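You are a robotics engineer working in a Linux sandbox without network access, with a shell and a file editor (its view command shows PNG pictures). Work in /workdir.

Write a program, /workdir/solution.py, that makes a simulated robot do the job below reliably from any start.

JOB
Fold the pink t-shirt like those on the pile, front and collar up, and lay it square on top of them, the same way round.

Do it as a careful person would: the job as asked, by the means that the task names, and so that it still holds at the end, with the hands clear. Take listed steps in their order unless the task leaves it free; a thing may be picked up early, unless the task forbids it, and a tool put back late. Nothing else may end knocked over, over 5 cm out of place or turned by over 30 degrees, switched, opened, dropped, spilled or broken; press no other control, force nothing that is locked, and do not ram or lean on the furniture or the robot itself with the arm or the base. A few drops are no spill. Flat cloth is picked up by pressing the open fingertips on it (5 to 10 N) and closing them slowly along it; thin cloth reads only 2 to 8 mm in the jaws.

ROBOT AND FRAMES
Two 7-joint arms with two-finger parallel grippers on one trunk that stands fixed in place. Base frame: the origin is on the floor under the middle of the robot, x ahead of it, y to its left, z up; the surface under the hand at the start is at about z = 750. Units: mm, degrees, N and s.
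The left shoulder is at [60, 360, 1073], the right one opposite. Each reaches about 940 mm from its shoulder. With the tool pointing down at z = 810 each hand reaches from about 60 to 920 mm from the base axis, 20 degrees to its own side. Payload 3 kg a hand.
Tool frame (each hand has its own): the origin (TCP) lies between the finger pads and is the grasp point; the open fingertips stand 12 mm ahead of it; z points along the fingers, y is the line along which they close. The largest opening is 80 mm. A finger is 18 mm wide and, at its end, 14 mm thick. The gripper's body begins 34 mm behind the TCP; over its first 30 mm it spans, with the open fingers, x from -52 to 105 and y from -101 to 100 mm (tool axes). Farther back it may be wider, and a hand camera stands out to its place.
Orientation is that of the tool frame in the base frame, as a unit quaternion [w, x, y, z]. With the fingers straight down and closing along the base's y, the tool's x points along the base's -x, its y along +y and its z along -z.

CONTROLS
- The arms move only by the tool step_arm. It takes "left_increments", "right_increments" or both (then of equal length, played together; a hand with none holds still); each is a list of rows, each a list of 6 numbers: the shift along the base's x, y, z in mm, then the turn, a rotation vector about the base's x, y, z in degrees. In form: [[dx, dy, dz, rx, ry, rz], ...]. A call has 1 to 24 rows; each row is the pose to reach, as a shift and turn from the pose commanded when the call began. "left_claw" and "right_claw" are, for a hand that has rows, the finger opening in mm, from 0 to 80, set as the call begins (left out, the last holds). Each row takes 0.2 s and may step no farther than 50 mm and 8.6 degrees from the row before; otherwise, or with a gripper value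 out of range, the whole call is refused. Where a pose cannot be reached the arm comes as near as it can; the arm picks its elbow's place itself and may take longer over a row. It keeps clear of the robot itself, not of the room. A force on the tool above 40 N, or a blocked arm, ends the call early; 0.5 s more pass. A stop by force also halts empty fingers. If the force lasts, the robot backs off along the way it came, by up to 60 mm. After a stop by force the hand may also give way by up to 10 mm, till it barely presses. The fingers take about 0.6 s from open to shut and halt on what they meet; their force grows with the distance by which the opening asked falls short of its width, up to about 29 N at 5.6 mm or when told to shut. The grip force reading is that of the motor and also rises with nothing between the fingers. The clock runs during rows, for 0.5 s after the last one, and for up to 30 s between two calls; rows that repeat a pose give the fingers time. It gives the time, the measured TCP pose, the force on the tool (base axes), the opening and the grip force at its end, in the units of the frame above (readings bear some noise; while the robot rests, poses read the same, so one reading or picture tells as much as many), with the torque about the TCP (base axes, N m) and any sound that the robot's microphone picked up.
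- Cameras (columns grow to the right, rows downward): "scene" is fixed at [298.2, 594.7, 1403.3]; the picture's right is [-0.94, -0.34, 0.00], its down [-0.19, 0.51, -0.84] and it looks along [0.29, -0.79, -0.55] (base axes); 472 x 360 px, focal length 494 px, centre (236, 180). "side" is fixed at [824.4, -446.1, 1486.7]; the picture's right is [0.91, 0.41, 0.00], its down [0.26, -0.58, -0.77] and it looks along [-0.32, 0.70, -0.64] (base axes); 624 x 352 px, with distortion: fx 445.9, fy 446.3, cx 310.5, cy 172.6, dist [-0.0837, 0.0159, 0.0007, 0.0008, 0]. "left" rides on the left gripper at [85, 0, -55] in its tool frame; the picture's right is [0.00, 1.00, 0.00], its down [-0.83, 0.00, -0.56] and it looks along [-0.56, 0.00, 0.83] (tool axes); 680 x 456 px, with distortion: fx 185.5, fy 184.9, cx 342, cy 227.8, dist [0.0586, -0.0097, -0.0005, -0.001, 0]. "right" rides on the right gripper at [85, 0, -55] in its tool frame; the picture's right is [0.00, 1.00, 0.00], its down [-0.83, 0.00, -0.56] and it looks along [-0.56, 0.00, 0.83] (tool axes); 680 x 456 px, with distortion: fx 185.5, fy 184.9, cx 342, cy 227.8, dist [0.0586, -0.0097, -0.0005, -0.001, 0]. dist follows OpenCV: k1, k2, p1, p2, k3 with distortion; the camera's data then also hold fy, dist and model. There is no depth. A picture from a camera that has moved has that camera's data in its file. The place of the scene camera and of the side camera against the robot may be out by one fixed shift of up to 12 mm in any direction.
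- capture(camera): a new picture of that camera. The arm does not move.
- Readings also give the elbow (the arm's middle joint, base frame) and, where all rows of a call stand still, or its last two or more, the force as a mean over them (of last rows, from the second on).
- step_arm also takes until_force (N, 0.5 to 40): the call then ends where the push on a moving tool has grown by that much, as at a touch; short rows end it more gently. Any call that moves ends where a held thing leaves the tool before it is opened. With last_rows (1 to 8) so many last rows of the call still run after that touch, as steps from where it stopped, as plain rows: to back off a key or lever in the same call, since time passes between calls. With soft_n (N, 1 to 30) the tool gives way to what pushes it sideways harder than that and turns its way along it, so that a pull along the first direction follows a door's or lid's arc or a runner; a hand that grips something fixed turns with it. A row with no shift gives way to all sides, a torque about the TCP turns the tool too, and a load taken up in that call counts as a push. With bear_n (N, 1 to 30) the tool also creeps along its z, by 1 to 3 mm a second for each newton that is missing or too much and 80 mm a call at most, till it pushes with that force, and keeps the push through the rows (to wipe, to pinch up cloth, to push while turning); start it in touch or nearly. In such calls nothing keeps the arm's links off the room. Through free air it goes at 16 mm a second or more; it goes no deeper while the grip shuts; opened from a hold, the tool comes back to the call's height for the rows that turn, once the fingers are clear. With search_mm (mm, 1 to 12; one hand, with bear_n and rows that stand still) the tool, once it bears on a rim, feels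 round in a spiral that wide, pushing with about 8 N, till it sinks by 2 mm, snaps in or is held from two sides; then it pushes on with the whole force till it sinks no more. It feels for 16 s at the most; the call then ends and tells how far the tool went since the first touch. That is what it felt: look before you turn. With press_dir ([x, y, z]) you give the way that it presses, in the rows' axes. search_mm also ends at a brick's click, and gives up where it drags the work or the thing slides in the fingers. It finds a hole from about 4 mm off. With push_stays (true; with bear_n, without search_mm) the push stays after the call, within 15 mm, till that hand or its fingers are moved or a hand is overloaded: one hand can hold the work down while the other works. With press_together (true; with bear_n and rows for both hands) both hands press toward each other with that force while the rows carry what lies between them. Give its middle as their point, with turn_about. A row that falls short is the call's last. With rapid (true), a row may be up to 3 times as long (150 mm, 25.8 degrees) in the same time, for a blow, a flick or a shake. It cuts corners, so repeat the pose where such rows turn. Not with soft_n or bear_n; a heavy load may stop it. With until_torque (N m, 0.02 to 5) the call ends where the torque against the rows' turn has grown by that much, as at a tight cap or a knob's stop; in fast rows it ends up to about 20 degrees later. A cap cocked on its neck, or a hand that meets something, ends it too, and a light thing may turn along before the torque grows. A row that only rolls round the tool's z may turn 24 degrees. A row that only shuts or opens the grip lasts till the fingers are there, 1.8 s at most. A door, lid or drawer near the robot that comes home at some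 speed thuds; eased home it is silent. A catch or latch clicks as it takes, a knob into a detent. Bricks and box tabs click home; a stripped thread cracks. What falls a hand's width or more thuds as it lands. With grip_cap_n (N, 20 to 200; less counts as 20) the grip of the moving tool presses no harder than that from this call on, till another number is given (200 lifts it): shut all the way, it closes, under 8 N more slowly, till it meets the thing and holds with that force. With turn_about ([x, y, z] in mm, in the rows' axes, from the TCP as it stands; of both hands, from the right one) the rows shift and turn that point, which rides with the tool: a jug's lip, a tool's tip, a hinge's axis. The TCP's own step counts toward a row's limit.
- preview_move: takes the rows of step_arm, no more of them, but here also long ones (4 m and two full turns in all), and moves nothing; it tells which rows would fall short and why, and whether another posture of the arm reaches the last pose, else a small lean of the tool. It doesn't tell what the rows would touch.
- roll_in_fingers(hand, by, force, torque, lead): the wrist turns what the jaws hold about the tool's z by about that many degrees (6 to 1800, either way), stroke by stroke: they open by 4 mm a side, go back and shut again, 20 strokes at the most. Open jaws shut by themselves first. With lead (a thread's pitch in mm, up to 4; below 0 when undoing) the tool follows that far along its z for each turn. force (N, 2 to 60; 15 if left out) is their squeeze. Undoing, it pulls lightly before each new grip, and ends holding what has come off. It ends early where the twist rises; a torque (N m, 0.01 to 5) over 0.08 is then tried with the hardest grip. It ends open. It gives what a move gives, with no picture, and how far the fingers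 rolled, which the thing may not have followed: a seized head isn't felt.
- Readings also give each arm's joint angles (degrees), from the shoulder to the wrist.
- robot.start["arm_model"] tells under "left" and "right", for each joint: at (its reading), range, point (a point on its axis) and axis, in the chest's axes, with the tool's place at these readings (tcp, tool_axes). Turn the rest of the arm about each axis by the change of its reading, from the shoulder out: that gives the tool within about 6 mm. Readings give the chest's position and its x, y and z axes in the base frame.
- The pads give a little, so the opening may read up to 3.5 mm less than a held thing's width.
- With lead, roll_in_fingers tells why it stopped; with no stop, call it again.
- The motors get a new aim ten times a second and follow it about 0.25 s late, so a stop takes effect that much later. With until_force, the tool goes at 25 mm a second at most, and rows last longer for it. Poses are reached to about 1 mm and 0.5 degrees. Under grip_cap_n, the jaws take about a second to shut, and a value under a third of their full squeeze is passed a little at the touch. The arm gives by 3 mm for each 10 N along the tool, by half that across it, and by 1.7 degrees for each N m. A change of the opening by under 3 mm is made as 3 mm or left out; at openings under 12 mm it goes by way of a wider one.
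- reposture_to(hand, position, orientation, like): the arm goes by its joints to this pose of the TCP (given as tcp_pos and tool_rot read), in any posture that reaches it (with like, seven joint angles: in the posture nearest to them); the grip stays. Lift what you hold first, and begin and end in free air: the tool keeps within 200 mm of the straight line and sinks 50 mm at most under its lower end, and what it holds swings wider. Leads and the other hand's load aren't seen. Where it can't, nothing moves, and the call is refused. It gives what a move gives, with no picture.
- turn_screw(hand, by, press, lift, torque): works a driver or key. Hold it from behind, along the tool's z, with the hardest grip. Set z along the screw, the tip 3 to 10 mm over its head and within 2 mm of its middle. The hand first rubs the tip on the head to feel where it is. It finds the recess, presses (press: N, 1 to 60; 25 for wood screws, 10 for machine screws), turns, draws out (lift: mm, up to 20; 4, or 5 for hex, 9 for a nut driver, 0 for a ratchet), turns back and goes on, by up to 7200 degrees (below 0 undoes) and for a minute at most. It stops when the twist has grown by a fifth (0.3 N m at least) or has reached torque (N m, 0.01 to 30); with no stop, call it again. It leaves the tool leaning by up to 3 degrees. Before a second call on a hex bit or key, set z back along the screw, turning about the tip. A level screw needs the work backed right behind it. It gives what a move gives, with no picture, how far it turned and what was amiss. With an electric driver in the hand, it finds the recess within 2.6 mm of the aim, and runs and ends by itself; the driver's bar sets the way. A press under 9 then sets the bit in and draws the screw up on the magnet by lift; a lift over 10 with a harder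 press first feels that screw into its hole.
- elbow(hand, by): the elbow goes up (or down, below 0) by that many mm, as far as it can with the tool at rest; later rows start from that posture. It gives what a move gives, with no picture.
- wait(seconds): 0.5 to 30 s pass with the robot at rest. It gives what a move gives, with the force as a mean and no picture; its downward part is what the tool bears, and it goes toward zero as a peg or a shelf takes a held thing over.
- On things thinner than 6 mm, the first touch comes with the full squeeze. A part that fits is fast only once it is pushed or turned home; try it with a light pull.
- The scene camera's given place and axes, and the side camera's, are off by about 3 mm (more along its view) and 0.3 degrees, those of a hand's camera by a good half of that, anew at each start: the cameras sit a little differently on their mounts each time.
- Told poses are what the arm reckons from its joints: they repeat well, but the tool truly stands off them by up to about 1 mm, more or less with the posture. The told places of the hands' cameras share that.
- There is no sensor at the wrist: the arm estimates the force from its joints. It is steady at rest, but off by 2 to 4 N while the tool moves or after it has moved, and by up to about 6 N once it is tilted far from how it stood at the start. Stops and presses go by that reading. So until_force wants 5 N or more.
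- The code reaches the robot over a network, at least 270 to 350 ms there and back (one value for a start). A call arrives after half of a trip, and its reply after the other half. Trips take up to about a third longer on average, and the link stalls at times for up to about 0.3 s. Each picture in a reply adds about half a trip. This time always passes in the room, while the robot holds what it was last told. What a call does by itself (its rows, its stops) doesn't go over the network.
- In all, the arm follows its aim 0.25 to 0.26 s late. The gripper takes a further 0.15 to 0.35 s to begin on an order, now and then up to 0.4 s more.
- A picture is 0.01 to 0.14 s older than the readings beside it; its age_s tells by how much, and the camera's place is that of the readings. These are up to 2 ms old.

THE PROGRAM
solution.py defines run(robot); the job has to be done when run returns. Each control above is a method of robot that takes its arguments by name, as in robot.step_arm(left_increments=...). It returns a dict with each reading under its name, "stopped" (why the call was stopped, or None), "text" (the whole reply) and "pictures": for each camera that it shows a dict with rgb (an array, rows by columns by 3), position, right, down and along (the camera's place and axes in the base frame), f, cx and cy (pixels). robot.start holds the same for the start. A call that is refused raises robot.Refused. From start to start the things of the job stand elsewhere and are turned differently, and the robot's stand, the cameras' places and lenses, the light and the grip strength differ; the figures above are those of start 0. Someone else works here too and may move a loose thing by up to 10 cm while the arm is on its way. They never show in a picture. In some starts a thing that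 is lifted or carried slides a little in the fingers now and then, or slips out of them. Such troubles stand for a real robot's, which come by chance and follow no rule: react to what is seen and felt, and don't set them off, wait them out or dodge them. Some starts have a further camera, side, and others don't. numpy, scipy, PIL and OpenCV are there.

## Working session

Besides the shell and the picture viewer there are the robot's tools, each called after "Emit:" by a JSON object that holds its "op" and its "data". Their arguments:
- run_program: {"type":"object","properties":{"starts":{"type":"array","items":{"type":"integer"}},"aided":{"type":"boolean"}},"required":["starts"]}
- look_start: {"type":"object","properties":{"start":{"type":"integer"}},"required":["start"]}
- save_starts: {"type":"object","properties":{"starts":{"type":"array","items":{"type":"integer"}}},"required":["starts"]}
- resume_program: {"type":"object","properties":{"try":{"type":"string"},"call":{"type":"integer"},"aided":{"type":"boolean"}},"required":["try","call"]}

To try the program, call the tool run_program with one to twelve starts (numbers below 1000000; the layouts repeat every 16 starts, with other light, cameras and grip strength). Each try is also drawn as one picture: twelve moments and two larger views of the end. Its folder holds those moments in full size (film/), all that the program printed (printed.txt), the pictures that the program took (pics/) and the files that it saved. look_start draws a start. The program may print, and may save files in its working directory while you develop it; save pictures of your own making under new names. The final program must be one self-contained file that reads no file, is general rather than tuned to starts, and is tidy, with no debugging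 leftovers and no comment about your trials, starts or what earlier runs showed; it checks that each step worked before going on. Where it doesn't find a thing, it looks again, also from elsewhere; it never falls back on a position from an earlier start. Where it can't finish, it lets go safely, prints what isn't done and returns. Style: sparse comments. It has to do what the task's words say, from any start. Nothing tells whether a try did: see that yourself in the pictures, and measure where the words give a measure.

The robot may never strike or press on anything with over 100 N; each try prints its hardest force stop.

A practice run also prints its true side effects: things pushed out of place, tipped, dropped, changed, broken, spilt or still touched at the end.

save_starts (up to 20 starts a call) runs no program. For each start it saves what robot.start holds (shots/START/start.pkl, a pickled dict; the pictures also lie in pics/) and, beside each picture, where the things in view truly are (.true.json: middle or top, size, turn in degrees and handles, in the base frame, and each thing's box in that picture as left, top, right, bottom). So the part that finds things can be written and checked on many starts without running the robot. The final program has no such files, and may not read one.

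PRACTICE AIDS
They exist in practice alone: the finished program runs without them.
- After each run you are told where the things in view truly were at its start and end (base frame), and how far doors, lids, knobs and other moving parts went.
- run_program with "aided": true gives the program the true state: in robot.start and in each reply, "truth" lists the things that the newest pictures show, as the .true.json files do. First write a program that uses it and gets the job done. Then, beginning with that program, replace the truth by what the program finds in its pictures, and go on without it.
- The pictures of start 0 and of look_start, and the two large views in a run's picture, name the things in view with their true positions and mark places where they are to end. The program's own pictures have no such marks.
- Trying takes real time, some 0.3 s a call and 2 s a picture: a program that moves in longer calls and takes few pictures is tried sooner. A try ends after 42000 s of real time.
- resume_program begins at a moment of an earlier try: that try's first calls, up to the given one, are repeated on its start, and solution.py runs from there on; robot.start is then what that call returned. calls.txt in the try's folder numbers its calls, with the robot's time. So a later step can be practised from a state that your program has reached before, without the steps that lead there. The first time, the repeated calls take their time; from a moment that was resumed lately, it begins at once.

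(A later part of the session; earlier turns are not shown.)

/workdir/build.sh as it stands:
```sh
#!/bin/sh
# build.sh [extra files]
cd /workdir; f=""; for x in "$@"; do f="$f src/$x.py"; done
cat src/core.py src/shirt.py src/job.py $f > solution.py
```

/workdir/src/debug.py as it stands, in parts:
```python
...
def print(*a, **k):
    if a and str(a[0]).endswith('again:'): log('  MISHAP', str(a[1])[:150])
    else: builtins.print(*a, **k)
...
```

```bash
cd /workdir; cat src/shirt.py
```

```text
# ---------------------------------------------------------------- shirt

# Half the outline of a spread t-shirt: x runs from the hem to the collar, y to the side.
HEM, ARMPIT, CUFF, SLEEVE, SHOULDER_SEAM, COLLAR, NAPE = np.array(
    [(-205, 157), (53, 157), (21, 208), (95, 245), (162, 152), (200, 54), (189, 25)], float)
HALF_OUTLINE = np.array([HEM, ARMPIT, CUFF, SLEEVE, SHOULDER_SEAM, COLLAR, NAPE])
BEND = 8.0


def mirrored(point, side):
    return np.asarray(point, float) * [1.0, side]


def along_polygon(polygon, count):
    ring = np.vstack([polygon, polygon[:1]])
    way = np.append(0.0, np.cumsum(np.linalg.norm(np.diff(ring, axis=0), axis=1)))
    stops = np.linspace(0.0, way[-1], count, endpoint=False)
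    return np.column_stack([np.interp(stops, way, ring[:, 0]), np.interp(stops, way, ring[:, 1])])


class Shirt:
    """The outline of a t-shirt that lies open, or with one crease, matched to what is seen."""

    ANCHOR = np.array([GRID_X.mean(), GRID_Y.mean()])
    POLYGON = np.vstack([HALF_OUTLINE, mirrored(HALF_OUTLINE[::-1], -1)])
    DEPTH = depth_inside(drawn(POLYGON + ANCHOR))
    RIM = along_polygon(POLYGON, 90)
    BODY = places(DEPTH > 0)[::37] - ANCHOR
    NO_CREASE = (0.0, 400.0)
    PLAY = np.array([np.inf, np.inf, np.inf, 0.14, 0.14, np.inf, np.inf])

    def __init__(self, mask):
        self.mask, self.edge, self.depth = mask, outline(mask), depth_inside(mask)
        self.samples = along_polygon(self.edge, 110)
        fits = [self.refine(start) for start in self.search()]
        self.error, values = min(fits, key=lambda fit: fit[0] + 0.8 * (fit[1][6] < 400))
        self.centre, self.angle, self.scale, self.crease = values[:2], values[2], values[3:5], values[5:]

    @classmethod
    def inside(cls, points, crease):
        n = direction(crease[0])
        gap = crease[1] - points @ n
        layers = [sample(cls.DEPTH, p + cls.ANCHOR, -200) for p in (points, points + (2 * gap + BEND)[..., None] * n)]
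        return np.minimum(np.maximum(*layers), gap)

    @staticmethod
    def creased(points, crease):
        n = direction(crease[0])
        over = np.clip(points @ n - crease[1], 0.0, None)
        return points - (over + np.clip(over - BEND, 0.0, None))[..., None] * n

    def search(self):
        middle, size, samples = places(self.mask).mean(axis=0), area(self.mask), self.samples[::2]
        angles = np.arange(0.0, 360.0, 10.0)
        turns = np.array([turned(samples - middle, -angle) for angle in angles])
        found = []
        for crease in [self.NO_CREASE] + [(a, d) for a in range(0, 360, 15) for d in range(5, 200, 27)]:
            points = self.creased(self.BODY, crease)
            single = (points == self.BODY).all(axis=1) | (sample(self.DEPTH, points + self.ANCHOR) < 0)
            if crease != self.NO_CREASE and abs(single.sum() * 37 * CELL ** 2 / size - 1) > 0.2:
                continue
            centre = points[single].mean(axis=0)
            errors = np.abs(self.inside(turns + centre, crease)).clip(max=40).mean(axis=1)
            angle = angles[np.argmin(errors)]
            found.append((errors.min(), np.array([*(middle - turned(centre, angle)), angle, 1.0, 1.0, *crease])))
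        return [found[0][1]] + [start for _, start in sorted(found[1:], key=lambda f: f[0])[:7]]

    def refine(self, start):
        free = 5 if start[6] >= 400 else 7

        def misfit(values):
            v = np.append(values, start[free:])
            seen = self.inside(turned(self.samples - v[:2], -v[2]) / v[3:5], v[5:])
            rim = sample(self.depth, v[:2] + turned(self.creased(self.RIM, v[5:]) * v[3:5], v[2]), -200)
            return np.concatenate([seen, rim.clip(max=0), np.repeat(v[3:5] - 1, 12) * 90])

        fit = optimize.least_squares(misfit, start[:free], loss="soft_l1", f_scale=4.0, max_nfev=25, ftol=1e-3,
                                     x_scale=[5, 5, 1.5, 0.02, 0.02, 2, 5][:free],
                                     bounds=(1 - self.PLAY[:free], 1 + self.PLAY[:free]))
        return np.abs(fit.fun[:-24]).clip(max=40).sum() / len(self.samples), np.append(fit.x, start[free:])

    def beyond(self, points):
        return points @ direction(self.crease[0]) - self.crease[1]

    def place(self, points):
        return self.centre + turned(self.creased(np.asarray(points, float), self.crease) * self.scale, self.angle)

    def corner(self, point):
        """Where this corner of the shirt is, if it stands out of the outline by itself."""
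        guess = self.place(point)
        tip = tip_near(self.mask, guess, guess - self.edge.mean(axis=0))
        twin = point - 2 * self.beyond(point) * direction(self.crease[0])
        covered = sample(self.DEPTH, twin + self.ANCHOR, -200) > 4 and abs(self.beyond(point)) > 25
        others = [mirrored(p, side) for p in (HEM, SLEEVE) for side in (1, -1)]
        crowded = np.sort(np.linalg.norm(self.place(others) - guess, axis=1))[1] < 66
        angle = corner_angle(self.mask, tip)
        blunt = angle > (150 if self.error < 7.5 else 125)
        astray = np.linalg.norm(tip - guess) > (55 if angle < 85 and self.error < 6 else 40)
        return None if self.error > 9.5 or covered or crowded or blunt or astray else tip


def tip_near(mask, guess, outward):
    edge = outline(mask)
    gaps = np.linalg.norm(edge - guess, axis=1)
    near = edge[gaps < gaps.min() + 28]
    scores = near @ unit(outward)
    return near[scores > scores.max() - 1.5].mean(axis=0)


def corner_angle(mask, tip):
    return 360.0 * np.mean(sample(mask, tip + 45.0 * direction(np.arange(0.0, 360.0, 4.0)).T))


def sharp_corners(mask):
    """The pointed places of an outline with their angles, the sharpest first."""
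    ring = along_polygon(outline(mask), 300)
    angles, found = np.array([corner_angle(mask, p) for p in ring]), []
    for i in np.argsort(angles):
        if angles[i] < 118 and all(np.linalg.norm(ring[i] - tip) > 45 for tip, _ in found):
            found.append((ring[i], angles[i]))
    return found


class Piece:
    """Cloth on the table, measured along and across its own heading."""

    def see(self, mask):
        self.mask, self.points = mask, turned(places(mask) - self.centre, -self.angle)

    def place(self, *xy):
        return self.centre + turned(xy, self.angle)

    def extent(self, axis, sign, middle, span):
        band = self.points[np.abs(self.points[:, 1 - axis] - middle) < span]
        if len(band) < 10:
            raise Mishap("the shirt is not where it was laid")
        return sign * np.percentile(sign * band[:, axis], 99.6)

    def end(self, sign, across=0.0, span=10.0):
        return self.extent(0, sign, across, span)

    def side(self, sign, along, span=14.0):
        return self.extent(1, sign, along, span)


class Trunk(Piece):
    """The body of a shirt that lies open, whatever its sleeves do."""

    def __init__(self, shirt):
        def on_sleeve(points):
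            return (np.abs(points[:, 1]) > 148) & (points[:, 0] > 10)

        def misfit(v):
            local = turned(shirt.samples - v[:2], -v[2]) / v[3:]
            seen = sample(Shirt.DEPTH, local + Shirt.ANCHOR, -200)
            rim = sample(shirt.depth, v[:2] + turned(Shirt.RIM[~on_sleeve(Shirt.RIM)] * v[3:], v[2]), -200)
            seen = np.where(on_sleeve(local), seen.clip(max=0), seen)
            return np.concatenate([seen, rim.clip(max=0), (v[3:] - 1) * 100])

        middle = places(shirt.mask).mean(axis=0)
        fit = min((optimize.least_squares(misfit, [*middle, angle, 1, 1], loss="soft_l1", f_scale=4.0, max_nfev=25,
                                          ftol=1e-3, x_scale=[5, 5, 1.5, 0.02, 0.02])
                   for angle in shirt.angle + np.arange(0, 360, 90)), key=lambda fit: fit.cost)
        self.centre, self.angle, self.scale = fit.x[:2], fit.x[2], fit.x[3:]
        self.error = np.abs(fit.fun[:-2]).sum() / len(shirt.samples)
        self.see(shirt.mask)

    def hem_corner(self, side):
        zone = self.points[self.points[:, 0] < -110]
        scores = zone @ [-0.45, side]
        return self.place(*zone[scores > scores.max() - 2.5].mean(axis=0))

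    def sleeve_end(self, side):
        band = self.points[np.abs(self.points[:, 0] - 85) < 55]
        outer = band[side * band[:, 1] > side * self.side(side, 85, 55) - 10]
        return np.array([outer[:, 0].mean(), side * (side * outer[:, 1]).max()])


class Slab(Piece):
    """A folded, roughly oblong piece whose length runs near the given heading."""

    def __init__(self, mask, angle):
        core = biggest(opened(mask, 24))
        if not core.any():
            raise Mishap("the folded shirt is not in view")
        middle, _, turn = cv2.minAreaRect(outline(core).astype(np.float32))
        self.angle = angle + wrap(turn - angle, 90.0)
        self.centre = np.array(middle)
        for _ in range(2):
            self.see(core)
            low, high = self.end(-1, span=60), self.end(1, span=60)
            stations = np.arange(low + 25, high - 35, 6.0)
            if len(stations) < 5:
                raise Mishap("the folded shirt is too short")
            left, right = (np.array([self.side(side, x, 4) for x in stations]) for side in (1, -1))
            slope, offset = stats.theilslopes((left + right) / 2, stations, method="joint")[:2]
            self.centre = self.place((low + high) / 2, offset + slope * (low + high) / 2)
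            self.angle += np.degrees(np.arctan(slope))
        self.see(mask)
        low, high = self.end(-1, span=60), self.end(1, span=60)
        self.centre = self.place((low + high) / 2, 0)
        self.length, self.width = high - low + CELL, np.median(left - right) + CELL
        self.see(mask)
        self.overhang = (np.abs(self.points) - [self.length / 2, self.width / 2]).max()
        self.fill = area(mask) / (self.length * self.width)
        self.size = np.array([self.length, self.width])

    def corners(self):
        return self.centre + turned(self.size / 2 * [(1, 1), (1, -1), (-1, -1), (-1, 1)], self.angle)

    def grid(self, along, across):
        return self.centre + turned(np.stack(np.meshgrid(along, across, indexing="ij"), -1), self.angle)

    def furrows(self, view):
        """How dark the valleys in the middle of the top are, leaving out the print and the collar."""
        shade = cv2.GaussianBlur(np.log(view.rgb[..., 0] + 4.0), (0, 0), 1.0)
        zone = self.grid(np.linspace(20, self.length - 60, 80) - self.length / 2, np.linspace(-55, 55, 56))
        zone = zone[sample(grown(closed(view.printed, 8), 6), zone) < 0.1]
        return np.percentile(sample(cv2.morphologyEx(shade, cv2.MORPH_BLACKHAT, disc(20)), zone), 97)

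    def collar_offset(self, view):
        """How far to the side of the middle the arc of the collar lies."""
        shade = cv2.GaussianBlur(np.log(view.rgb[..., 0] + 4.0), (0, 0), 0.6)
        seams = cv2.morphologyEx(shade, cv2.MORPH_BLACKHAT, disc(6)).clip(max=0.2)
        depth, middle, bend, across = np.meshgrid(np.arange(38.0, 92.0, 1.5), np.arange(-54.0, 55.0, 2.0),
                                                  np.arange(0.007, 0.022, 0.002), np.linspace(-42, 42, 29))
        arcs = np.stack([self.length / 2 - depth + bend * across ** 2, middle + across], -1)
        return middle[..., 0].flat[np.argmax(sample(seams, self.centre + turned(arcs, self.angle)).mean(axis=-1))]

    def crest(self, pics):
        """How high the thick part, from the crease to the chest, rises above the table."""
        along, across = self.size / 2 - 10
        zone = self.grid(np.arange(-along, 25.0, 1.5), np.arange(-across, across, 1.5))
        heights = relief(pics, zone, np.arange(20.0, 140.0, 3.0))
        matched = heights[(sample(depth_inside(self.mask), zone) > 12) & (heights < 116)]
        return np.percentile(matched, 98) if len(matched) else np.inf


class Pile(Slab):
    """The topmost folded shirt: its middle, size and the heading of its collar."""

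    HEIGHT, RIM_HEIGHT = 40.0, 32.0
    ROUNDING = 10.0

    @classmethod
    def seen_in(cls, view):
        mask = biggest(opened(closed(view.teal, 4), 10))
        if 2.5e4 < area(mask) < 6e4 and not (grown(mask, 8) & ~view.seen).any():
            return cls(view, mask)
        return None

    def __init__(self, view, mask):
        _, size, angle = cv2.minAreaRect(outline(mask).astype(np.float32))
        super().__init__(mask, angle + 90.0 * (size[1] > size[0]))
        angle = self.angle
        detail = np.abs(view.light - cv2.GaussianBlur(view.light, (0, 0), 5))
        zone = np.stack(np.meshgrid(np.linspace(-75, -25, 25) + self.length / 2, np.linspace(-55, 55, 45)), -1)
        self.angle = max((angle, angle + 180.0), key=lambda a: sample(detail, self.centre + turned(zone, a)).mean())
        self.size = self.size + self.ROUNDING
        self.centre = self.place(5.0, 0.0)
```

```bash
cd /workdir; sed -n 1,420p src/job.py
```

```text
# ---------------------------------------------------------------- job

# A grip: distance from the side edge, distance from the end edge, opening of the jaws.
HEM_HOLD = (13.0, 20.0, 38.0)
HEM_FOLD = (18.0, 14.0, 34.0)
SLEEVE_FOLD = (22.0, 0.0, 38.0)
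END_FOLD = (20.0, 21.0, 42.0)
SWEEP, DRAW, STROKE, UNCURL = 55.0, 70.0, 32.0, 90.0
SLEEVE_SHIFT, SLEEVE_BOW, SLEEVE_ARCH = 15.0, 15.0, 0.25
SLEEVE_TAKEUP, HEM_TAKEUP, HALF_TAKEUP = 9.0, 11.0, 18.0
COLLAR_TO_CUFFS = 140.0
LAY_REACH = 830.0
FUSSY_UNTIL, REFOLD_UNTIL, SPREAD_UNTIL = 340.0, 520.0, 700.0


class Grip:
    def __init__(self, xy, ridge, opening, tilt=0.0):
        self.xy, self.ridge, self.opening, self.tilt = np.asarray(xy, float), ridge, opening, tilt


def tip_grip(mask, tip):
    points = places(mask)
    near = points[np.linalg.norm(points - tip, axis=1) < 45]
    inward = unit((near if len(near) > 10 else points).mean(axis=0) - tip)
    return Grip(tip + 17.0 * inward, heading(inward), 42.0)


def in_turn(goal, now, far_first):
    """Legs to the goal; of two hands one behind the other, each goes while the other is out of its way."""
    if len(goal) == 2:
        apart = now[LEFT][0] - now[RIGHT][0]
        if abs(apart[0]) > apart[1]:
            return [{h: goal[h]} for h in sorted(HANDS, key=lambda h: now[h][0][0], reverse=far_first)]
    return [goal]


class Job:
    def __init__(self, robot):
        self.arms = Arms(robot)
        self.views = [View(robot.start["pictures"][hand]) for hand in HANDS]
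        self.table = self.pile = self.home = None
        self.spot = np.array([550.0, 0.0])
        self.tries = 0
        self.lays = []
        self.tangled = False

    def move(self, *args, **options):
        why = self.arms.move(*args, **options)
        if why:
            raise Mishap(why) if "held thing" in why else Blocked(why)

    def holds(self, hand):
        return self.arms.jaws[hand] == 0 and 0.7 < self.arms.gap(hand) < 28

    def holders(self):
        return [hand for hand in HANDS if self.holds(hand)]

    def check_hold(self, hands):
        if not all(self.holds(hand) for hand in hands):
            raise Mishap("the cloth slipped out")

    # ---- looking

    def cloth(self, views):
        pink = np.any([v.pink for v in views], axis=0) & ~np.any([v.wood for v in views], axis=0)
        return biggest(closed(opened(pink, 3), 4), grown(self.table.top, 20))

    def look_pose(self, hand, xy, height=400.0):
        out = np.asarray(xy, float) - SHOULDER[hand][:2]
        out = unit(out) * np.clip(np.linalg.norm(out), 430, 740)
        return air_pose(hand, SHOULDER[hand][:2] + out, height, 0.0, -12.0)

    def aside(self, hand, xy):
        return {hand: self.look_pose(hand, xy + [-40, SIDE[hand] * 380])}

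    def look(self, centre, before=(), jaws=None):
        self.spot = np.asarray(centre, float)
        goal = {h: self.look_pose(h, self.spot + [15, SIDE[h] * 180]) for h in HANDS}
        self.move([*before, *in_turn(goal, self.arms.pose, True)], jaws, 130)
        for hand in HANDS:
            self.arms.untwist(hand)
        self.views = [View(self.arms.picture(hand)) for hand in HANDS]
        return self.cloth(self.views)

    def let_go(self, centre, hands=HANDS, opening=46, sweep=None):
        """Open the fingers, stroke the pinched edge flat on the way to the sweep's poses, rise and look."""
        ends = sweep or {h: self.arms.pose[h] for h in hands}
        rise = {h: raised(pose, 70) for h, pose in ends.items()}
        return self.look(centre, [1, *[(sweep, 20)] * bool(sweep), (rise, 35)], dict.fromkeys(hands, opening))

    def survey(self):
        views = list(self.views)
        self.table = Table(views)
        mask = self.cloth(views)
        self.look(places(mask if area(mask) > 5000 else self.table.free).mean(axis=0))
        self.table = self.arms.table = Table(views + self.views)
        return self.cloth(self.views)

    def front_up(self, mask):
        prints = np.any([v.printed for v in self.views], axis=0)
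        return area(opened(closed(prints & mask, 6), 6)) > 1300

    def find_shirt(self):
        middle = places(self.table.free).mean(axis=0)
        for centre in (middle, (middle + self.pile.centre) / 2, middle + [0, 200]):
            mask = self.look(centre)
            if area(mask) > 8000:
                return mask
        raise Trouble("the pink t-shirt is not in view")

    def view_from_above(self, xy, height, hand=None):
        hand = hand or min(HANDS, key=lambda h: radius(h, xy))
        crowded = np.linalg.norm(self.arms.pos(OTHER[hand])[:2] - xy) < 300 and not self.holds(OTHER[hand])
        self.move([*[self.aside(OTHER[hand], xy)] * bool(crowded),
                   {hand: self.look_pose(hand, xy + [50, 0], 330)}], stride=130)
        return View(self.arms.picture(hand), height)

    def teal_spot(self, views):
        teal = biggest(opened(np.any([v.teal for v in views], axis=0) & grown(self.table.top, 60), 10))
        return places(teal).mean(axis=0) if area(teal) > 4000 else None

    def find_pile(self, near=None, hand=None):
        for shift in ((0, -400), (150, -600), (200, -250), (0, 300)):
            view = self.view_from_above(self.spot + shift if near is None else near, Pile.RIM_HEIGHT, hand)
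            pile, near = Pile.seen_in(view), self.teal_spot([view])
            if pile:
                self.pile = pile
                return
        raise Trouble("the pile is not in view")

    # ---- pinching

    def press(self, grips, yaws, top, others=None):
        def leg(height):
            return {h: press_pose(h, g.xy, height, yaws[h], g.tilt) for h, g in grips.items()}

        down = leg(top - 2.5)
        above = [{h: raised(pose, rise) for h, pose in down.items()} for rise in (100, 30, 10)]
        why = self.arms.move([*in_turn({**above[0], **(others or {})}, {**down, **(others or {})}, False),
                              (above[1], 72), (above[2], 21), (down, 7)], {h: g.opening for h, g in grips.items()}, 130)
        if why and any(np.linalg.norm(self.arms.pos(h) - down[h][0]) > 12 for h in grips):
            raise Blocked(why)
        for step in (2.0, 2.5, 3.0, 3.5, 4.0, 4.0, 4.0):
            push = {h: self.arms.force(h)[2] for h in grips}
            rise = {h: -step if f < 3.0 else (f - 8) / 7 if f > 14 else 0.0 for h, f in push.items()}
            if not any(rise.values()):
                break
            self.arms.move([{h: self.arms.shifted(h, [0, 0, rise[h]]) for h in grips}])

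    def pinch(self, grips, yaws=None, top=3.0, others=None, inward=None):
        yaws = yaws or {h: easy_yaw(h, g.xy, g.ridge) for h, g in grips.items()}
        for _ in range(2):
            self.press(grips, yaws, top, others)
            if self.arms.move([1], dict.fromkeys(grips, 0)):
                self.move([1], dict.fromkeys(grips, 0))
            grips = {h: Grip(g.xy + (0 if inward is None else 7 * inward), g.ridge, min(g.opening + 8, 80.0), g.tilt)
                     for h, g in grips.items() if not self.holds(h)}
            if not grips:
                return
        raise Mishap("the fingers closed on nothing")

    # ---- spreading

    def pick_up(self, mask):
        """Pinch the shirt anywhere, on the table if it can be had there, else on the pile."""
        over_pile = depth_inside(self.pile.mask)
        depth = np.min([depth_inside(mask), self.table.room + 15, -over_pile - 30], axis=0)
        top, opening = (15.0, 42.0) if area(mask) < 5.5e4 else (7.0, 50.0)
        if depth.max() < 20 and (mask & (over_pile > 20)).any():
            depth, top, opening = np.minimum(depth_inside(mask), over_pile - 10), Pile.HEIGHT + 14, 32.0
        if depth.max() < 5:
            raise Trouble("the pink t-shirt lies where it cannot be picked up")
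        points = places(depth > min(35.0, 0.7 * depth.max()))
        hand = min(HANDS, key=lambda h: radius(h, points.mean(axis=0)))
        favoured = direction(SIDE[hand] * 90 + 70 * self.tries)
        scores = points @ favoured + 4 * self.table.reach(hand, points, 790).clip(max=0)
        self.tries += 1
        grip = Grip(points[np.argmax(scores)], 0.0, opening)
        self.pinch({hand: grip}, top=top, others=self.aside(OTHER[hand], grip.xy))
        if top > Pile.HEIGHT:
            self.move([({hand: self.arms.shifted(hand, [0, 0, 100])}, 30),
                       {hand: air_pose(hand, grip.xy, 450, self.arms.yaw(hand))}])
        return hand

    def put_down(self, hand, xy):
        yaw = easy_yaw(hand, xy, 0.0)
        self.move([{**self.aside(OTHER[hand], xy), hand: air_pose(hand, xy + [60, 0], 420, yaw)},
                   ({hand: air_pose(hand, xy - [60, 0], 50, yaw)}, 50)], stride=80)
        return self.let_go(xy, [hand])

    def take_lowest_point(self, holder):
        """Hang the shirt from one hand, trail it out and pinch its end with the other, if it is long enough."""
        taker, arms, space, reach = OTHER[holder], self.arms, self.table.space, self.table.reach
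        from_pile = -depth_inside(self.pile.mask)
        _, spot, angle = self.table.best_place(lambda place: [
            reach(holder, place(0, 0), 880), reach(holder, place(600, 0), LOW_REACH),
            self.table.pair_reach(*[place(330, 0), place(600, 0)][::-1 if holder == LEFT else 1], PINCH_REACH),
            reach(taker, place(100, 0), 800), radius(taker, place(100, 0)) - 350, radius(holder, place(600, 0)) - 350,
            space(place(0, 0), 60), space(place(150, 0), 100), space(place(340, 0), 80), space(place(600, 0), -25),
            sample(from_pile, place(470, 0)) - 90, sample(from_pile, place(600, 0)) - 50],
            SIDE[holder] * 90 + np.arange(-45, 46, 15))
        way, end = direction(angle), spot + 600 * direction(angle)
        yaw = easy_yaw(holder, end, angle, facing=spot)
        rise = {h: arms.shifted(h, [0, 0, 110 if h == holder else 60]) for h in HANDS if arms.pos(h)[2] < TABLE_Z + 250}
        trail = [({holder: air_pose(holder, spot + ahead * way, height, yaw)}, 62)
                 for ahead, height in ((60, 495), (300, 395))]
        self.move([int(self.holds(taker)), (rise, 60),
                   {holder: air_pose(holder, spot, 560, yaw), **self.aside(taker, spot)}, 3, *trail,
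                   ({holder: air_pose(holder, end, 130, yaw),
                     taker: self.look_pose(taker, spot + 170 * way + [30, 0], 290)}, 75)], {taker: 60}, 120)
        self.check_hold([holder])
        self.spot = spot + 300 * way
        mask = self.cloth([View(arms.picture(taker))])
        points = places(mask & (self.table.room > 0))
        if len(points) < 500:
            return False
        along = points @ way
        ends = [(tip @ way + 0.7 * pointed, tip) for tip, pointed in sharp_corners(mask) if space(tip) > 0]
        ends.append((along.min() + 100, points[along < along.min() + 2].mean(axis=0)))
        grip = tip_grip(mask, min(ends, key=lambda option: option[0])[1])
        if np.linalg.norm(grip.xy - end) < 150 or radius(taker, grip.xy) > LOW_REACH:
            return False
        if np.linalg.norm(grip.xy - end) < 270:
            grip.ridge, grip.tilt = angle + np.clip(wrap(grip.ridge - angle), -25, 25), 12.0
        self.pinch({taker: grip}, {taker: easy_yaw(taker, grip.xy, grip.ridge, facing=end)}, inward=way)
        return True

    def open_out(self, holder, regrips):
        self.lays, self.tangled = [], False
        for _ in range(regrips):
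            if not self.take_lowest_point(holder):
                return self.put_down(holder, self.spot)
            holder = OTHER[holder]
        return self.stretch_and_lay()

    def stretch_and_lay(self, widest=552.0):
        """Pull the shirt taut between the hands and draw it out on the table."""
        arms, space, pair_reach = self.arms, self.table.space, self.table.pair_reach

        def site(span, depth):
            return self.table.best_place(lambda place: [
                pair_reach(place(0, span / 2), place(0, -span / 2), LOW_REACH),
                pair_reach(place(-depth - 50, span / 2), place(-depth - 50, -span / 2), 930) - 40,
                pair_reach(place(-290, 160), place(-290, -160), PINCH_REACH),
                *[space(place(x, side * y), 12) for x, y in ((0, 250), (-depth, 170)) for side in (1, -1)]],
                range(-50, 51, 10))[1:]

        def abreast(ahead, span, height):
            return {h: air_pose(h, spot + turned((ahead, SIDE[h] * span / 2), angle), height, angle - SIDE[h] * 80)
                    for h in HANDS}

        spot, angle = site(500, 300)
        span = np.clip(np.linalg.norm(arms.pos(LEFT) - arms.pos(RIGHT)) - 20, 225, 420)
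        rise = {h: arms.shifted(h, [0, 0, 60]) for h in HANDS}
        self.move([(rise, 60), abreast(-350, span, 390)], stride=85)
        self.check_hold(HANDS)
        arms.move([(abreast(-350, widest, 390), 6)], until_force=5.5)
        self.check_hold(HANDS)
        span, legs = np.linalg.norm(arms.pos(LEFT) - arms.pos(RIGHT)) - 14, []
        if span < 390:
            span = max(span - 28, 230)
            spot, angle = site(span, 400)
            legs = [abreast(-450, span, 450), 2, abreast(-440, span, 415)]
        self.move([*legs, abreast(-20, span, 50), abreast(0, span - 14, 16)], stride=58)
        if len(self.holders()) == 1:
            raise Mishap("the cloth slipped out")
        return self.let_go(spot + turned((-150 - 40 * bool(legs), 0), angle))

    def folding_margins(self, place):
        table = self.table
        margins = [table.space(place(*mirrored(point, side)), needed) for side in (1, -1)
                   for point, needed in ((HEM, 5), (CUFF, 0), (SLEEVE, 0), (SHOULDER_SEAM, -10), (COLLAR, -20))]
        for side in (1, -1):
            for path in ([place(85, side * 222), place(75, -side * 55)],
                         [place(-195, side * 140), place(-195, side * 40)]):
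                margins.append(np.maximum(*[table.path_reach(hand, *path) for hand in HANDS]))
        half_fold = [[place(-195, y), place(180, y)] for y in (80, -80)]
        return margins + [table.shared_reach(*half_fold, (PINCH_REACH - 10, LOW_REACH))]

    def lay_by_hem(self, corners, middle, flip):
        """Lift the shirt by its hem and draw it out on the table, turning it over once or twice."""
        arms, table, (from_side, from_end, opening) = self.arms, self.table, HEM_HOLD
        across = unit(corners[LEFT] - corners[RIGHT])
        inward = np.sign(normal(across) @ (middle - corners[LEFT])) * normal(across)
        grips = {h: Grip(corners[h] - SIDE[h] * from_side * across + from_end * inward, heading(across), opening)
                 for h in HANDS}
        side = np.sign(normal(inward) @ across) * (-1 if flip else 1)
        half = np.linalg.norm(grips[LEFT].xy - grips[RIGHT].xy) / 2 + 2
        _, centre, angle = table.best_place(lambda place: self.folding_margins(place) + [
            table.pair_reach(place(-170, side * half), place(-170, -side * half), LOW_REACH),
            table.pair_reach(place(235, side * half), place(235, -side * half), HIGH_REACH) + 15],
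            np.arange(-80, 81, 5) + (0 if side > 0 else 180))
        swing = wrap(angle + side * 90 - heading(across))
        yaws = {h: easy_yaw(h, g.xy, g.ridge, swing, centre, grips[OTHER[h]].xy) for h, g in grips.items()}
        self.pinch(grips, yaws, inward=inward)

        def abreast(ahead, height):
            return {h: air_pose(h, centre + turned((-ahead, SIDE[h] * side * half), angle), height, yaws[h] + swing)
                    for h in HANDS}

        def fits(ahead):
            return all(slack(h, *pose) > 5 and table.to_wall(pose[0][:2]) > HAND_RADIUS - 5
                       for h, pose in abreast(ahead, 410).items())

        def farthest(choices):
            return next(filter(fits, choices), choices[-1])

        start, legs = farthest(range(-275, -150, 10)), [({h: arms.shifted(h, [*(30 * inward), 70]) for h in HANDS}, 45)]
        if not flip:
            back = farthest(range(150, 20, -10))
            legs += [abreast(back, 410), 3, (abreast(back - 10, 375), 52), (abreast(back - 290, 130), 52)]
        self.move([*legs, abreast(start, 410), 3], stride=70)
        self.check_hold(HANDS)
        self.move([abreast(start + 10, 375), abreast(128, 26), (abreast(168, 10), 25)], stride=52)
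        self.lays.append("hem")
        return self.let_go(centre, opening=26, sweep=abreast(168 + SWEEP, 8))

    def share(self, points):
        """Two points by the hand that takes each, if both are known and within reach."""
        if any(point is None for point in points):
            return None
        table = self.table
        left, right = max((points, points[::-1]), key=lambda pair: table.pair_reach(*pair, LOW_REACH))
        if table.pair_reach(left, right, LOW_REACH - 5) < -5 or min(table.space(left), table.space(right)) < -8:
            return None
        return {LEFT: left, RIGHT: right}

    def spread(self, shirt):
        """One step toward a shirt that lies open and face down."""
        mask = shirt.mask
        if self.tangled or area(mask) < 5e4 or len(self.lays) > 5:
            return self.open_out(self.pick_up(mask), 2)
        hems, sleeves = ([shirt.corner(mirrored(point, side)) for side in (1, -1)] for point in (HEM, SLEEVE))
        hem = self.share(hems)
        if hem and 255 < np.linalg.norm(hem[LEFT] - hem[RIGHT]) < 345:
            return self.lay_by_hem(hem, shirt.edge.mean(axis=0), self.front_up(mask) or area(mask) < 1.1e5)
        pairs = [("sleeves", self.share(sleeves))]
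        if shirt.error < 8 and area(mask) < 1e5:
            pairs += [("diagonal", self.share([hems[i], sleeves[1 - i]])) for i in (0, 1)]
        else:
            pairs.append(("corners", self.neighbours(mask)))
        for name, pair in pairs:
            if pair and self.lays[-1:] != [name]:
                return self.lay_by_corners(mask, pair, name)
        return self.open_out(self.pick_up(mask), 2)

    def lay_by_corners(self, mask, pair, name):
        self.lays.append(name)
        self.pinch({h: tip_grip(mask, pair[h]) for h in HANDS})
        return self.stretch_and_lay(480.0 if name == "sleeves" else 552.0)

    def neighbours(self, mask):
        """The sharpest two free corners that are about as far apart as the ends of a hem or a side."""
        found = sharp_corners(mask)
        rated = [(pointed + 30 * sum(np.linalg.norm(tip - other) < 130 for other, _ in found), tip)
                 for tip, pointed in found]
        pairs = sorted(itertools.combinations(rated, 2), key=lambda pair: pair[0][0] + pair[1][0])
        shared = (self.share([a, b]) for (_, a), (_, b) in pairs if 235 < np.linalg.norm(a - b) < 362)
        return next(filter(None, shared), None)

    def ready(self, trunk):
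        if trunk.error > 4.8 or trunk.scale.min() < 0.92 or self.front_up(trunk.mask):
            return False
        if min(side * trunk.sleeve_end(side)[1] for side in (1, -1)) < (175 if "hem" in self.lays else 215):
            return False
        return min(self.folding_margins(trunk.place)) > -35

    # ---- folding

    def fold(self, folds, top, land, arch, sweep, centre, bow=0.0):
        """Carry one or two grips from where their cloth belongs over to their goals, and look at the result."""
        plans, pair_reach = [], self.table.pair_reach
        for hands in ([HANDS, HANDS[::-1]] if len(folds) == 2 else [[LEFT], [RIGHT]]):
            grips, goals, yaws, paths = {}, {}, {}, {}
            for hand, (grip, start, goal), (other, _, _) in zip(hands, folds, folds[::-1]):
                grips[hand], goals[hand] = grip, goal
                yaws[hand] = easy_yaw(hand, grip.xy, grip.ridge, 0.0, goal, None if other is grip else other.xy)
                yaw = unwound(hand, grip.xy, press_pose(hand, grip.xy, top, yaws[hand], grip.tilt)[1])
                halfway = (goal - start) / 2
                crest = 14 + arch * np.linalg.norm(halfway)
                paths[hand] = [air_pose(hand, start + halfway * (1 - np.cos(np.pi * s)) + bow * np.sin(np.pi * s),
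                                        top + s * (land - top) + crest * np.sin(np.pi * s) ** 0.7,
                                        yaw + s * (yaws[hand] - yaw), grip.tilt)
                               for s in np.arange(0.125, 1.01, 0.125).clip(max=0.9999)]
                paths[hand].append(air_pose(hand, goal + sweep * unit(goal - start), land + 2, yaws[hand], grip.tilt))
            margin = self.table.path_reach(hand, grip.xy, goal) if other is grip else min(
                pair_reach(grips[LEFT].xy, grips[RIGHT].xy, PINCH_REACH),
                pair_reach(goals[LEFT], goals[RIGHT], LOW_REACH))
            plans.append((margin, grips, yaws, [{h: paths[h][i] for h in hands} for i in range(9)]))
        margin, grips, yaws, legs = max(plans, key=lambda plan: plan[0])
        if margin < -30:
            raise Mishap("the fold is out of reach")
        idle = {h: self.look_pose(h, centre + [-60, SIDE[h] * 400]) for h in HANDS if h not in grips}
        self.pinch(grips, yaws, top, idle, unit(folds[0][2] - folds[0][1]))
        self.move([(legs[0], 25), *legs[1:-1]])
        self.check_hold(grips)
        return self.let_go(centre, list(grips), 26, legs[-1])

    def sleeve_fold(self, trunk, side, crease):
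        """A sleeve that trails toward the collar is first drawn out to where it belongs."""
        from_side, _, opening = SLEEVE_FOLD
        along, out = trunk.sleeve_end(side) * [1, side]
        trailing = max(along - SLEEVE[0], 0.0)
        grip = Grip(trunk.place(along, side * (out - from_side)), trunk.angle, opening)
        along, out = along - trailing, max(out, min(out + 1.1 * trailing, SLEEVE[1] - 5)) - from_side
        goal = trunk.place(along + SLEEVE_SHIFT, side * (2 * (crease + SLEEVE_TAKEUP) - out))
        return grip, trunk.place(along, side * out), goal

    def hem_fold(self, trunk, side, crease, hem):
        from_side, from_end, opening = HEM_FOLD
        grip = Grip(trunk.hem_corner(side) + turned((from_end, -side * from_side), trunk.angle), trunk.angle, opening)
        goal = trunk.place(hem[0] + from_end, side * (2 * (crease + HEM_TAKEUP) - side * hem[1] + from_side))
        return grip, grip.xy, goal

    def fold_side(self, trunk, side, crease, hem, land):
        """The sleeve, drawn low across the back, turns the whole side over; a hem that stays behind follows."""
        bow = -SLEEVE_BOW * direction(trunk.angle)
        trunk.see(self.fold([self.sleeve_fold(trunk, side, crease)], 3.0, land, SLEEVE_ARCH, 35.0, trunk.centre, bow))
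```

```bash
cd /workdir; sed -n 421,900p src/job.py
```

```text
        if side * trunk.side(side, 85, 55) > crease + 30:
            raise Mishap("the sleeve did not stay folded")
        if side * trunk.side(side, -160, 50) > crease + 21:
            trunk.see(self.fold([self.hem_fold(trunk, side, crease, hem)], 3.0, 20.0, 0.7, 1.0, trunk.centre))

    def fold_sides(self, trunk):
        first = min((1, -1), key=lambda side: side * trunk.sleeve_end(side)[1])
        hems = {side: (trunk.end(-1, side * 110), side * HEM[1] * trunk.scale[1]) for side in (1, -1)}
        for side, land in ((first, 16.0), (-first, 24.0)):
            self.fold_side(trunk, side, self.pile.size[1] / 2, hems[side], land)
        strip = Slab(trunk.mask, trunk.angle)
        if strip.length < 385 or abs(strip.width - self.pile.size[1]) > 28 or strip.fill < 0.9:
            raise Mishap("the sides are not folded straight")
        return strip

    def fold_half(self, strip):
        """Fold the hem over toward the collar; the packet's length runs from the crease to the collar."""
        from_side, from_end, opening = END_FOLD
        crease = strip.length / 2 - self.pile.size[0] + 6 - HALF_TAKEUP
        left, right = (strip.side(side, 28 - strip.length / 2) for side in (1, -1))
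        half = max((left - right) / 2 - from_side, 58.0)
        if left - right < 136:
            raise Mishap("the hem is bunched")
        folds = []
        for across in (half, -half):
            along = strip.end(-1, (left + right) / 2 + 0.85 * across) + from_end
            grip = Grip(strip.place(along, (left + right) / 2 + across), strip.angle + 90, opening, 16.0)
            folds.append((grip, grip.xy, strip.place(2 * crease - along, across)))
        packet = Slab(self.fold(folds, 6.0, 36.0, 0.4, 35.0, strip.place(crease + 100, 0)), strip.angle)
        if np.abs(packet.size - self.pile.size).max() > 32 or packet.overhang > 28 or packet.fill < 0.85:
            raise Mishap("the hem is not folded square")
        return packet

    # ---- stacking

    def stack(self, packet):
        """Lift the packet by its crease and cuffs and draw it onto the pile collar first, which turns it face up."""
        pile, depth = self.pile, np.clip(packet.length - COLLAR_TO_CUFFS, 62.0, 78.0)
        opening = min(depth + 9, 80.0)
        middle = np.mean([packet.side(side, 35 - packet.length / 2) for side in (1, -1)])
        grip = Grip(packet.place(packet.end(-1) + depth - opening / 2, middle), packet.angle + 90, opening)
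        hang, ahead = packet.length - depth + 27, direction(packet.angle)
        last = depth - 4 - packet.length / 2
        first, top = last + hang + DRAW, Pile.HEIGHT + hang + 20
        hand = min(HANDS, key=lambda h: max(radius(h, pile.place(first, 0)), radius(h, grip.xy)))
        nearer = 0.0
        if radius(hand, pile.place(first, 0)) > LAY_REACH + 40:
            _, hand, nearer = min((abs(y) + 9 * max(radius(h, pile.place(first, y)) - LAY_REACH, 0), h, y)
                                  for h in HANDS for y in np.arange(-330.0, 331.0, 10.0))

        def strain(plan):
            yaw, swing = plan
            return abs(swing) / 20 + max(twist(hand, grip.xy, yaw), twist(hand, pile.place(last, nearer), yaw + swing))

        yaw, swing = min(((wrap(grip.ridge, 180.0) + a, wrap(pile.angle - packet.angle + 180) + b)
                          for a in (-180, 0, 180) for b in (-360, 0, 360)), key=strain)
        self.pinch({hand: grip}, {hand: yaw}, 10.0, self.aside(OTHER[hand], grip.xy), ahead)
        legs = [({hand: air_pose(hand, grip.xy + 15 * ahead, 50, yaw)}, 25),
                ({hand: air_pose(hand, grip.xy + 0.7 * hang * ahead, top + 20, yaw)}, 45)]
        if nearer:
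            waiting = air_pose(hand, pile.place(60, nearer + SIDE[hand] * 360), top + 20, yaw + swing / 2)
            self.move([*legs, {hand: waiting}], stride=55)
            self.check_hold([hand])
            self.draw_pile(OTHER[hand], nearer)
            swing, pile = swing + wrap(self.pile.angle - pile.angle), self.pile
            legs = [self.aside(OTHER[hand], pile.centre)]

        def above(along, height):
            return {hand: air_pose(hand, pile.place(along, 0), height, yaw + swing)}

        self.move([*legs, (above(first, top + 20), 40), 1], stride=60)
        self.check_hold([hand])
        self.move([7, above(first, top - 10), above(last + 30, Pile.HEIGHT + 34),
                   (above(last, Pile.HEIGHT + 20), 15)], stride=36)
        end = above(last - UNCURL, Pile.HEIGHT + STROKE)
        self.move([1, (above(last - 20, Pile.HEIGHT + STROKE - 2), 12), (end, 18),
                   ({hand: raised(end[hand], 60)}, 35)], {hand: 50})
        return hand

    def stroke(self, hand):
        """Stroke the roll that the grip has left out toward the crease."""
        yaw = easy_yaw(hand, self.pile.centre, self.pile.angle)
        start, end = (air_pose(hand, self.pile.place(along, 0), Pile.HEIGHT + STROKE, yaw) for along in (-14, -135))
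        self.move([{hand: raised(start, 60)}, ({hand: start}, 30), ({hand: end}, 20), ({hand: raised(end, 60)}, 40)],
                  {hand: 80}, 100)

    def flaws(self, hand):
        """What keeps the shirt on the pile from being neatly folded and square on it."""
        pile, view, pair = self.pile, self.view_from_above(self.pile.centre, Pile.HEIGHT + 14, hand), []
        for across in (50, -50):
            self.move([{hand: self.look_pose(hand, pile.centre + [20, across], 240)}], stride=100)
            pair.append(self.arms.picture(hand))
        self.views = [view]
        packet = Slab(self.cloth(self.views), pile.angle)
        points = turned(places(packet.mask) - pile.centre, -pile.angle)
        edges = np.abs(np.percentile(points, [0.3, 99.7], axis=0)) - pile.size / 2
        bare = turned(places(opened(view.teal & grown(packet.mask, 60), 4)) - packet.centre, -packet.angle)
        uncovered = (np.abs(bare) - packet.size / 2).max(initial=0)
        shares_of_limit = {
            "its size differs from the pile's": np.abs(packet.size - pile.size).max() / 24,
            "it is not square on the pile": max(np.abs(edges).max() / 25, uncovered / 25,
                                                abs(wrap(packet.angle - pile.angle)) / 9),
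            "a part of it sticks out": max(packet.overhang / 15, (1 - packet.fill) / 0.14),
            "it is not smooth": max(packet.furrows(view) / 0.2, (packet.crest(pair) - Pile.HEIGHT) / 58),
            "its collar is not in the middle": abs(packet.collar_offset(view)) / 28,
            "its front is not up": 1 - self.front_up(packet.mask)}
        allowed = 0.82 if self.arms.time < FUSSY_UNTIL else 0.96
        return [flaw for flaw, share in shares_of_limit.items() if share > allowed]

    # ---- a pile that is out of reach

    def draw_pile(self, hand, shift):
        """Slide the pile sideways with the fingertips on its top."""
        arms, pile, xy = self.arms, self.pile, self.pile.place(-62, 0)
        pose = leaning_pose(hand, xy, Pile.HEIGHT + 2, bearing(hand, xy))
        self.move([{hand: raised(pose, 200)}, {hand: raised(pose, 60)}, ({hand: raised(pose, 10)}, 25)],
                  {hand: 80}, 100)
        arms.move([({hand: raised(pose, -15)}, 5)], until_force=6)
        self.home = pile.centre if self.home is None else self.home
        arms.move([2, ({hand: arms.shifted(hand, [*turned((0, shift + 6 * np.sign(shift)), pile.angle), 0])}, 14)],
                  bear_n=8, press_dir=[0, 0, -1])
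        self.move([{hand: arms.shifted(hand, [0, 0, 90])}])
        self.find_pile(pile.place(0, shift), hand)
        if np.linalg.norm(self.pile.centre - pile.place(0, shift)) > 45:
            raise Mishap("the pile did not come along")

    def push_pile(self, back):
        """Push the pile by its side, below whatever lies on it."""
        hand = max(HANDS, key=lambda h: direction(bearing(h, self.home)) @ back)
        side = self.pile.centre - (self.pile.size[1] / 2 + 5) * unit(back)
        poses = [leaning_pose(hand, side + ahead * unit(back), 15, heading(back))
                 for ahead in np.arange(-45, np.linalg.norm(back), 4)]
        end = max(poses, key=lambda pose: pose[0][:2] @ unit(back) + 9 * min(slack(hand, *pose) - 3, 0))
        clear = (end[0] - [*(60 * unit(back)), 0], end[1])
        self.move([self.aside(OTHER[hand], self.home), {hand: raised(poses[0], 220)}, {hand: raised(poses[0], 50)}],
                  {hand: 80}, 100)
        self.move([({hand: poses[0]}, 20), ({hand: end}, 14), ({hand: clear}, 25), {hand: raised(clear, 150)}])
        return hand

    def return_pile(self):
        for _ in range(3):
            view = self.view_from_above(self.home, Pile.HEIGHT, self.push_pile(self.home - self.pile.centre))
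            top = biggest(opened(view.teal | view.pink, 10), drawn(self.pile.corners() - self.pile.centre + self.home))
            if not top.any():
                break
            self.pile.centre = places(top).mean(axis=0)
            if np.linalg.norm(self.pile.centre - self.home) < 28:
                self.home = None
                return
        raise Trouble("the pile is not back in its place")

    # ---- the whole

    def set_down(self):
        """Lower whatever the hands hold onto the free table, open them and take them up and apart."""
        arms, holders = self.arms, self.holders()
        if holders:
            middle = np.mean([arms.pos(h)[:2] for h in holders], axis=0)
            place = self.table.roomy_place(middle)
            goals = {h: (arms.pos(h)[:2] + place - middle, arms.yaw(h)) for h in holders}
            for height in (520, 110):
                arms.move([{**self.aside(OTHER[holders[0]], place),
                            **{h: air_pose(h, xy, height, yaw) for h, (xy, yaw) in goals.items()}}])
        arms.move([1, {h: arms.shifted(h, [0, 0, 40]) for h in HANDS}], dict.fromkeys(HANDS, 46))
        for hand in HANDS:
            here = arms.pos(hand)[:2]
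            away = unit(here - arms.pos(OTHER[hand])[:2]) + unit(SHOULDER[hand][:2] + [400, 0] - here)
            arms.move([{hand: arms.shifted(hand, [*(50 * away), 70])}])

    def recover(self, again):
        arms, holders = self.arms, self.holders()
        if holders and not again and self.home is None:
            return self.open_out(holders[0], 1)
        if holders or again or min(arms.pos(h)[2] for h in HANDS) < TABLE_Z + 250:
            self.set_down()
        return self.look(self.spot)

    def make_room(self, mask):
        """Get the shirt off a pile that was drawn near, and out of the way of the hand that pushes the pile back."""
        if (mask & grown(self.pile.mask, 130)).any():
            self.put_down(self.pick_up(mask), self.pile.centre - 400 * unit(self.home - self.pile.centre))
        self.find_pile(self.pile.centre)
        self.return_pile()
        self.find_pile(self.pile.centre)
        return self.look(self.spot)

    def finish(self, hand):
        self.stroke(hand)
        flaws = self.flaws(hand)
        if self.home is not None and (not flaws or self.arms.time > REFOLD_UNTIL):
            self.return_pile()
        if flaws and self.arms.time > REFOLD_UNTIL:
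            raise Trouble("the pink t-shirt lies on the pile, but " + " and ".join(flaws))
        return flaws

    def work(self):
        mask, mishaps = self.survey(), 0
        self.find_pile(self.teal_spot(self.views))
        while mishaps < 8:
            try:
                if mask is None:
                    mask = self.recover(mishaps > 1)
                if area(mask) < 8000:
                    mask = self.find_shirt()
                if self.home is not None:
                    mask = self.make_room(mask)
                shirt = Shirt(mask)
                trunk = Trunk(shirt)
                if mishaps < 2 and self.ready(trunk):
                    self.tangled = True
                    packet = self.fold_half(self.fold_sides(trunk))
                    self.find_pile(self.pile.centre)
                    flaws = self.finish(self.stack(packet))
                    if not flaws:
                        return
                    print("Folding again:", " and ".join(flaws))
                    mask = self.cloth(self.views)
                elif self.arms.time > SPREAD_UNTIL:
                    raise Trouble("the pink t-shirt could not be spread out for folding")
                else:
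                    mask = self.spread(shirt)
                mishaps = 0
            except Mishap as mishap:
                print("Starting again:", mishap)
                mask, mishaps = None, mishaps + 1 + isinstance(mishap, Blocked)
        raise Trouble("the arms cannot get at the pink t-shirt")


def run(robot):
    job = Job(robot)
    try:
        job.work()
    except (Trouble, Mishap, robot.Refused) as trouble:
        print("Not done:", trouble)
        job.set_down()
```

```bash
cd /workdir; ./build.sh; cat src/core.py src/shirt.py src/job.py | cmp - solution.py && echo clean; python -c "
import solution
print('import ok', solution.run)"; grep -n -i -E "truth|open\(|pickle|imwrite|debug|ghost" solution.py; cp solution.py src/solution_025.py; ls runs | sed 's/_.*//' | sort -u | tail -3; ls runs | sed 's/.*start//' | sort -n | tail -3; df -h . | tail -1
```

```text
clean
import ok <function run at 0x7f462a7e1440>
022
023
024
189
190
191
/dev/vda        252G  5.1G   77G   7% /
```

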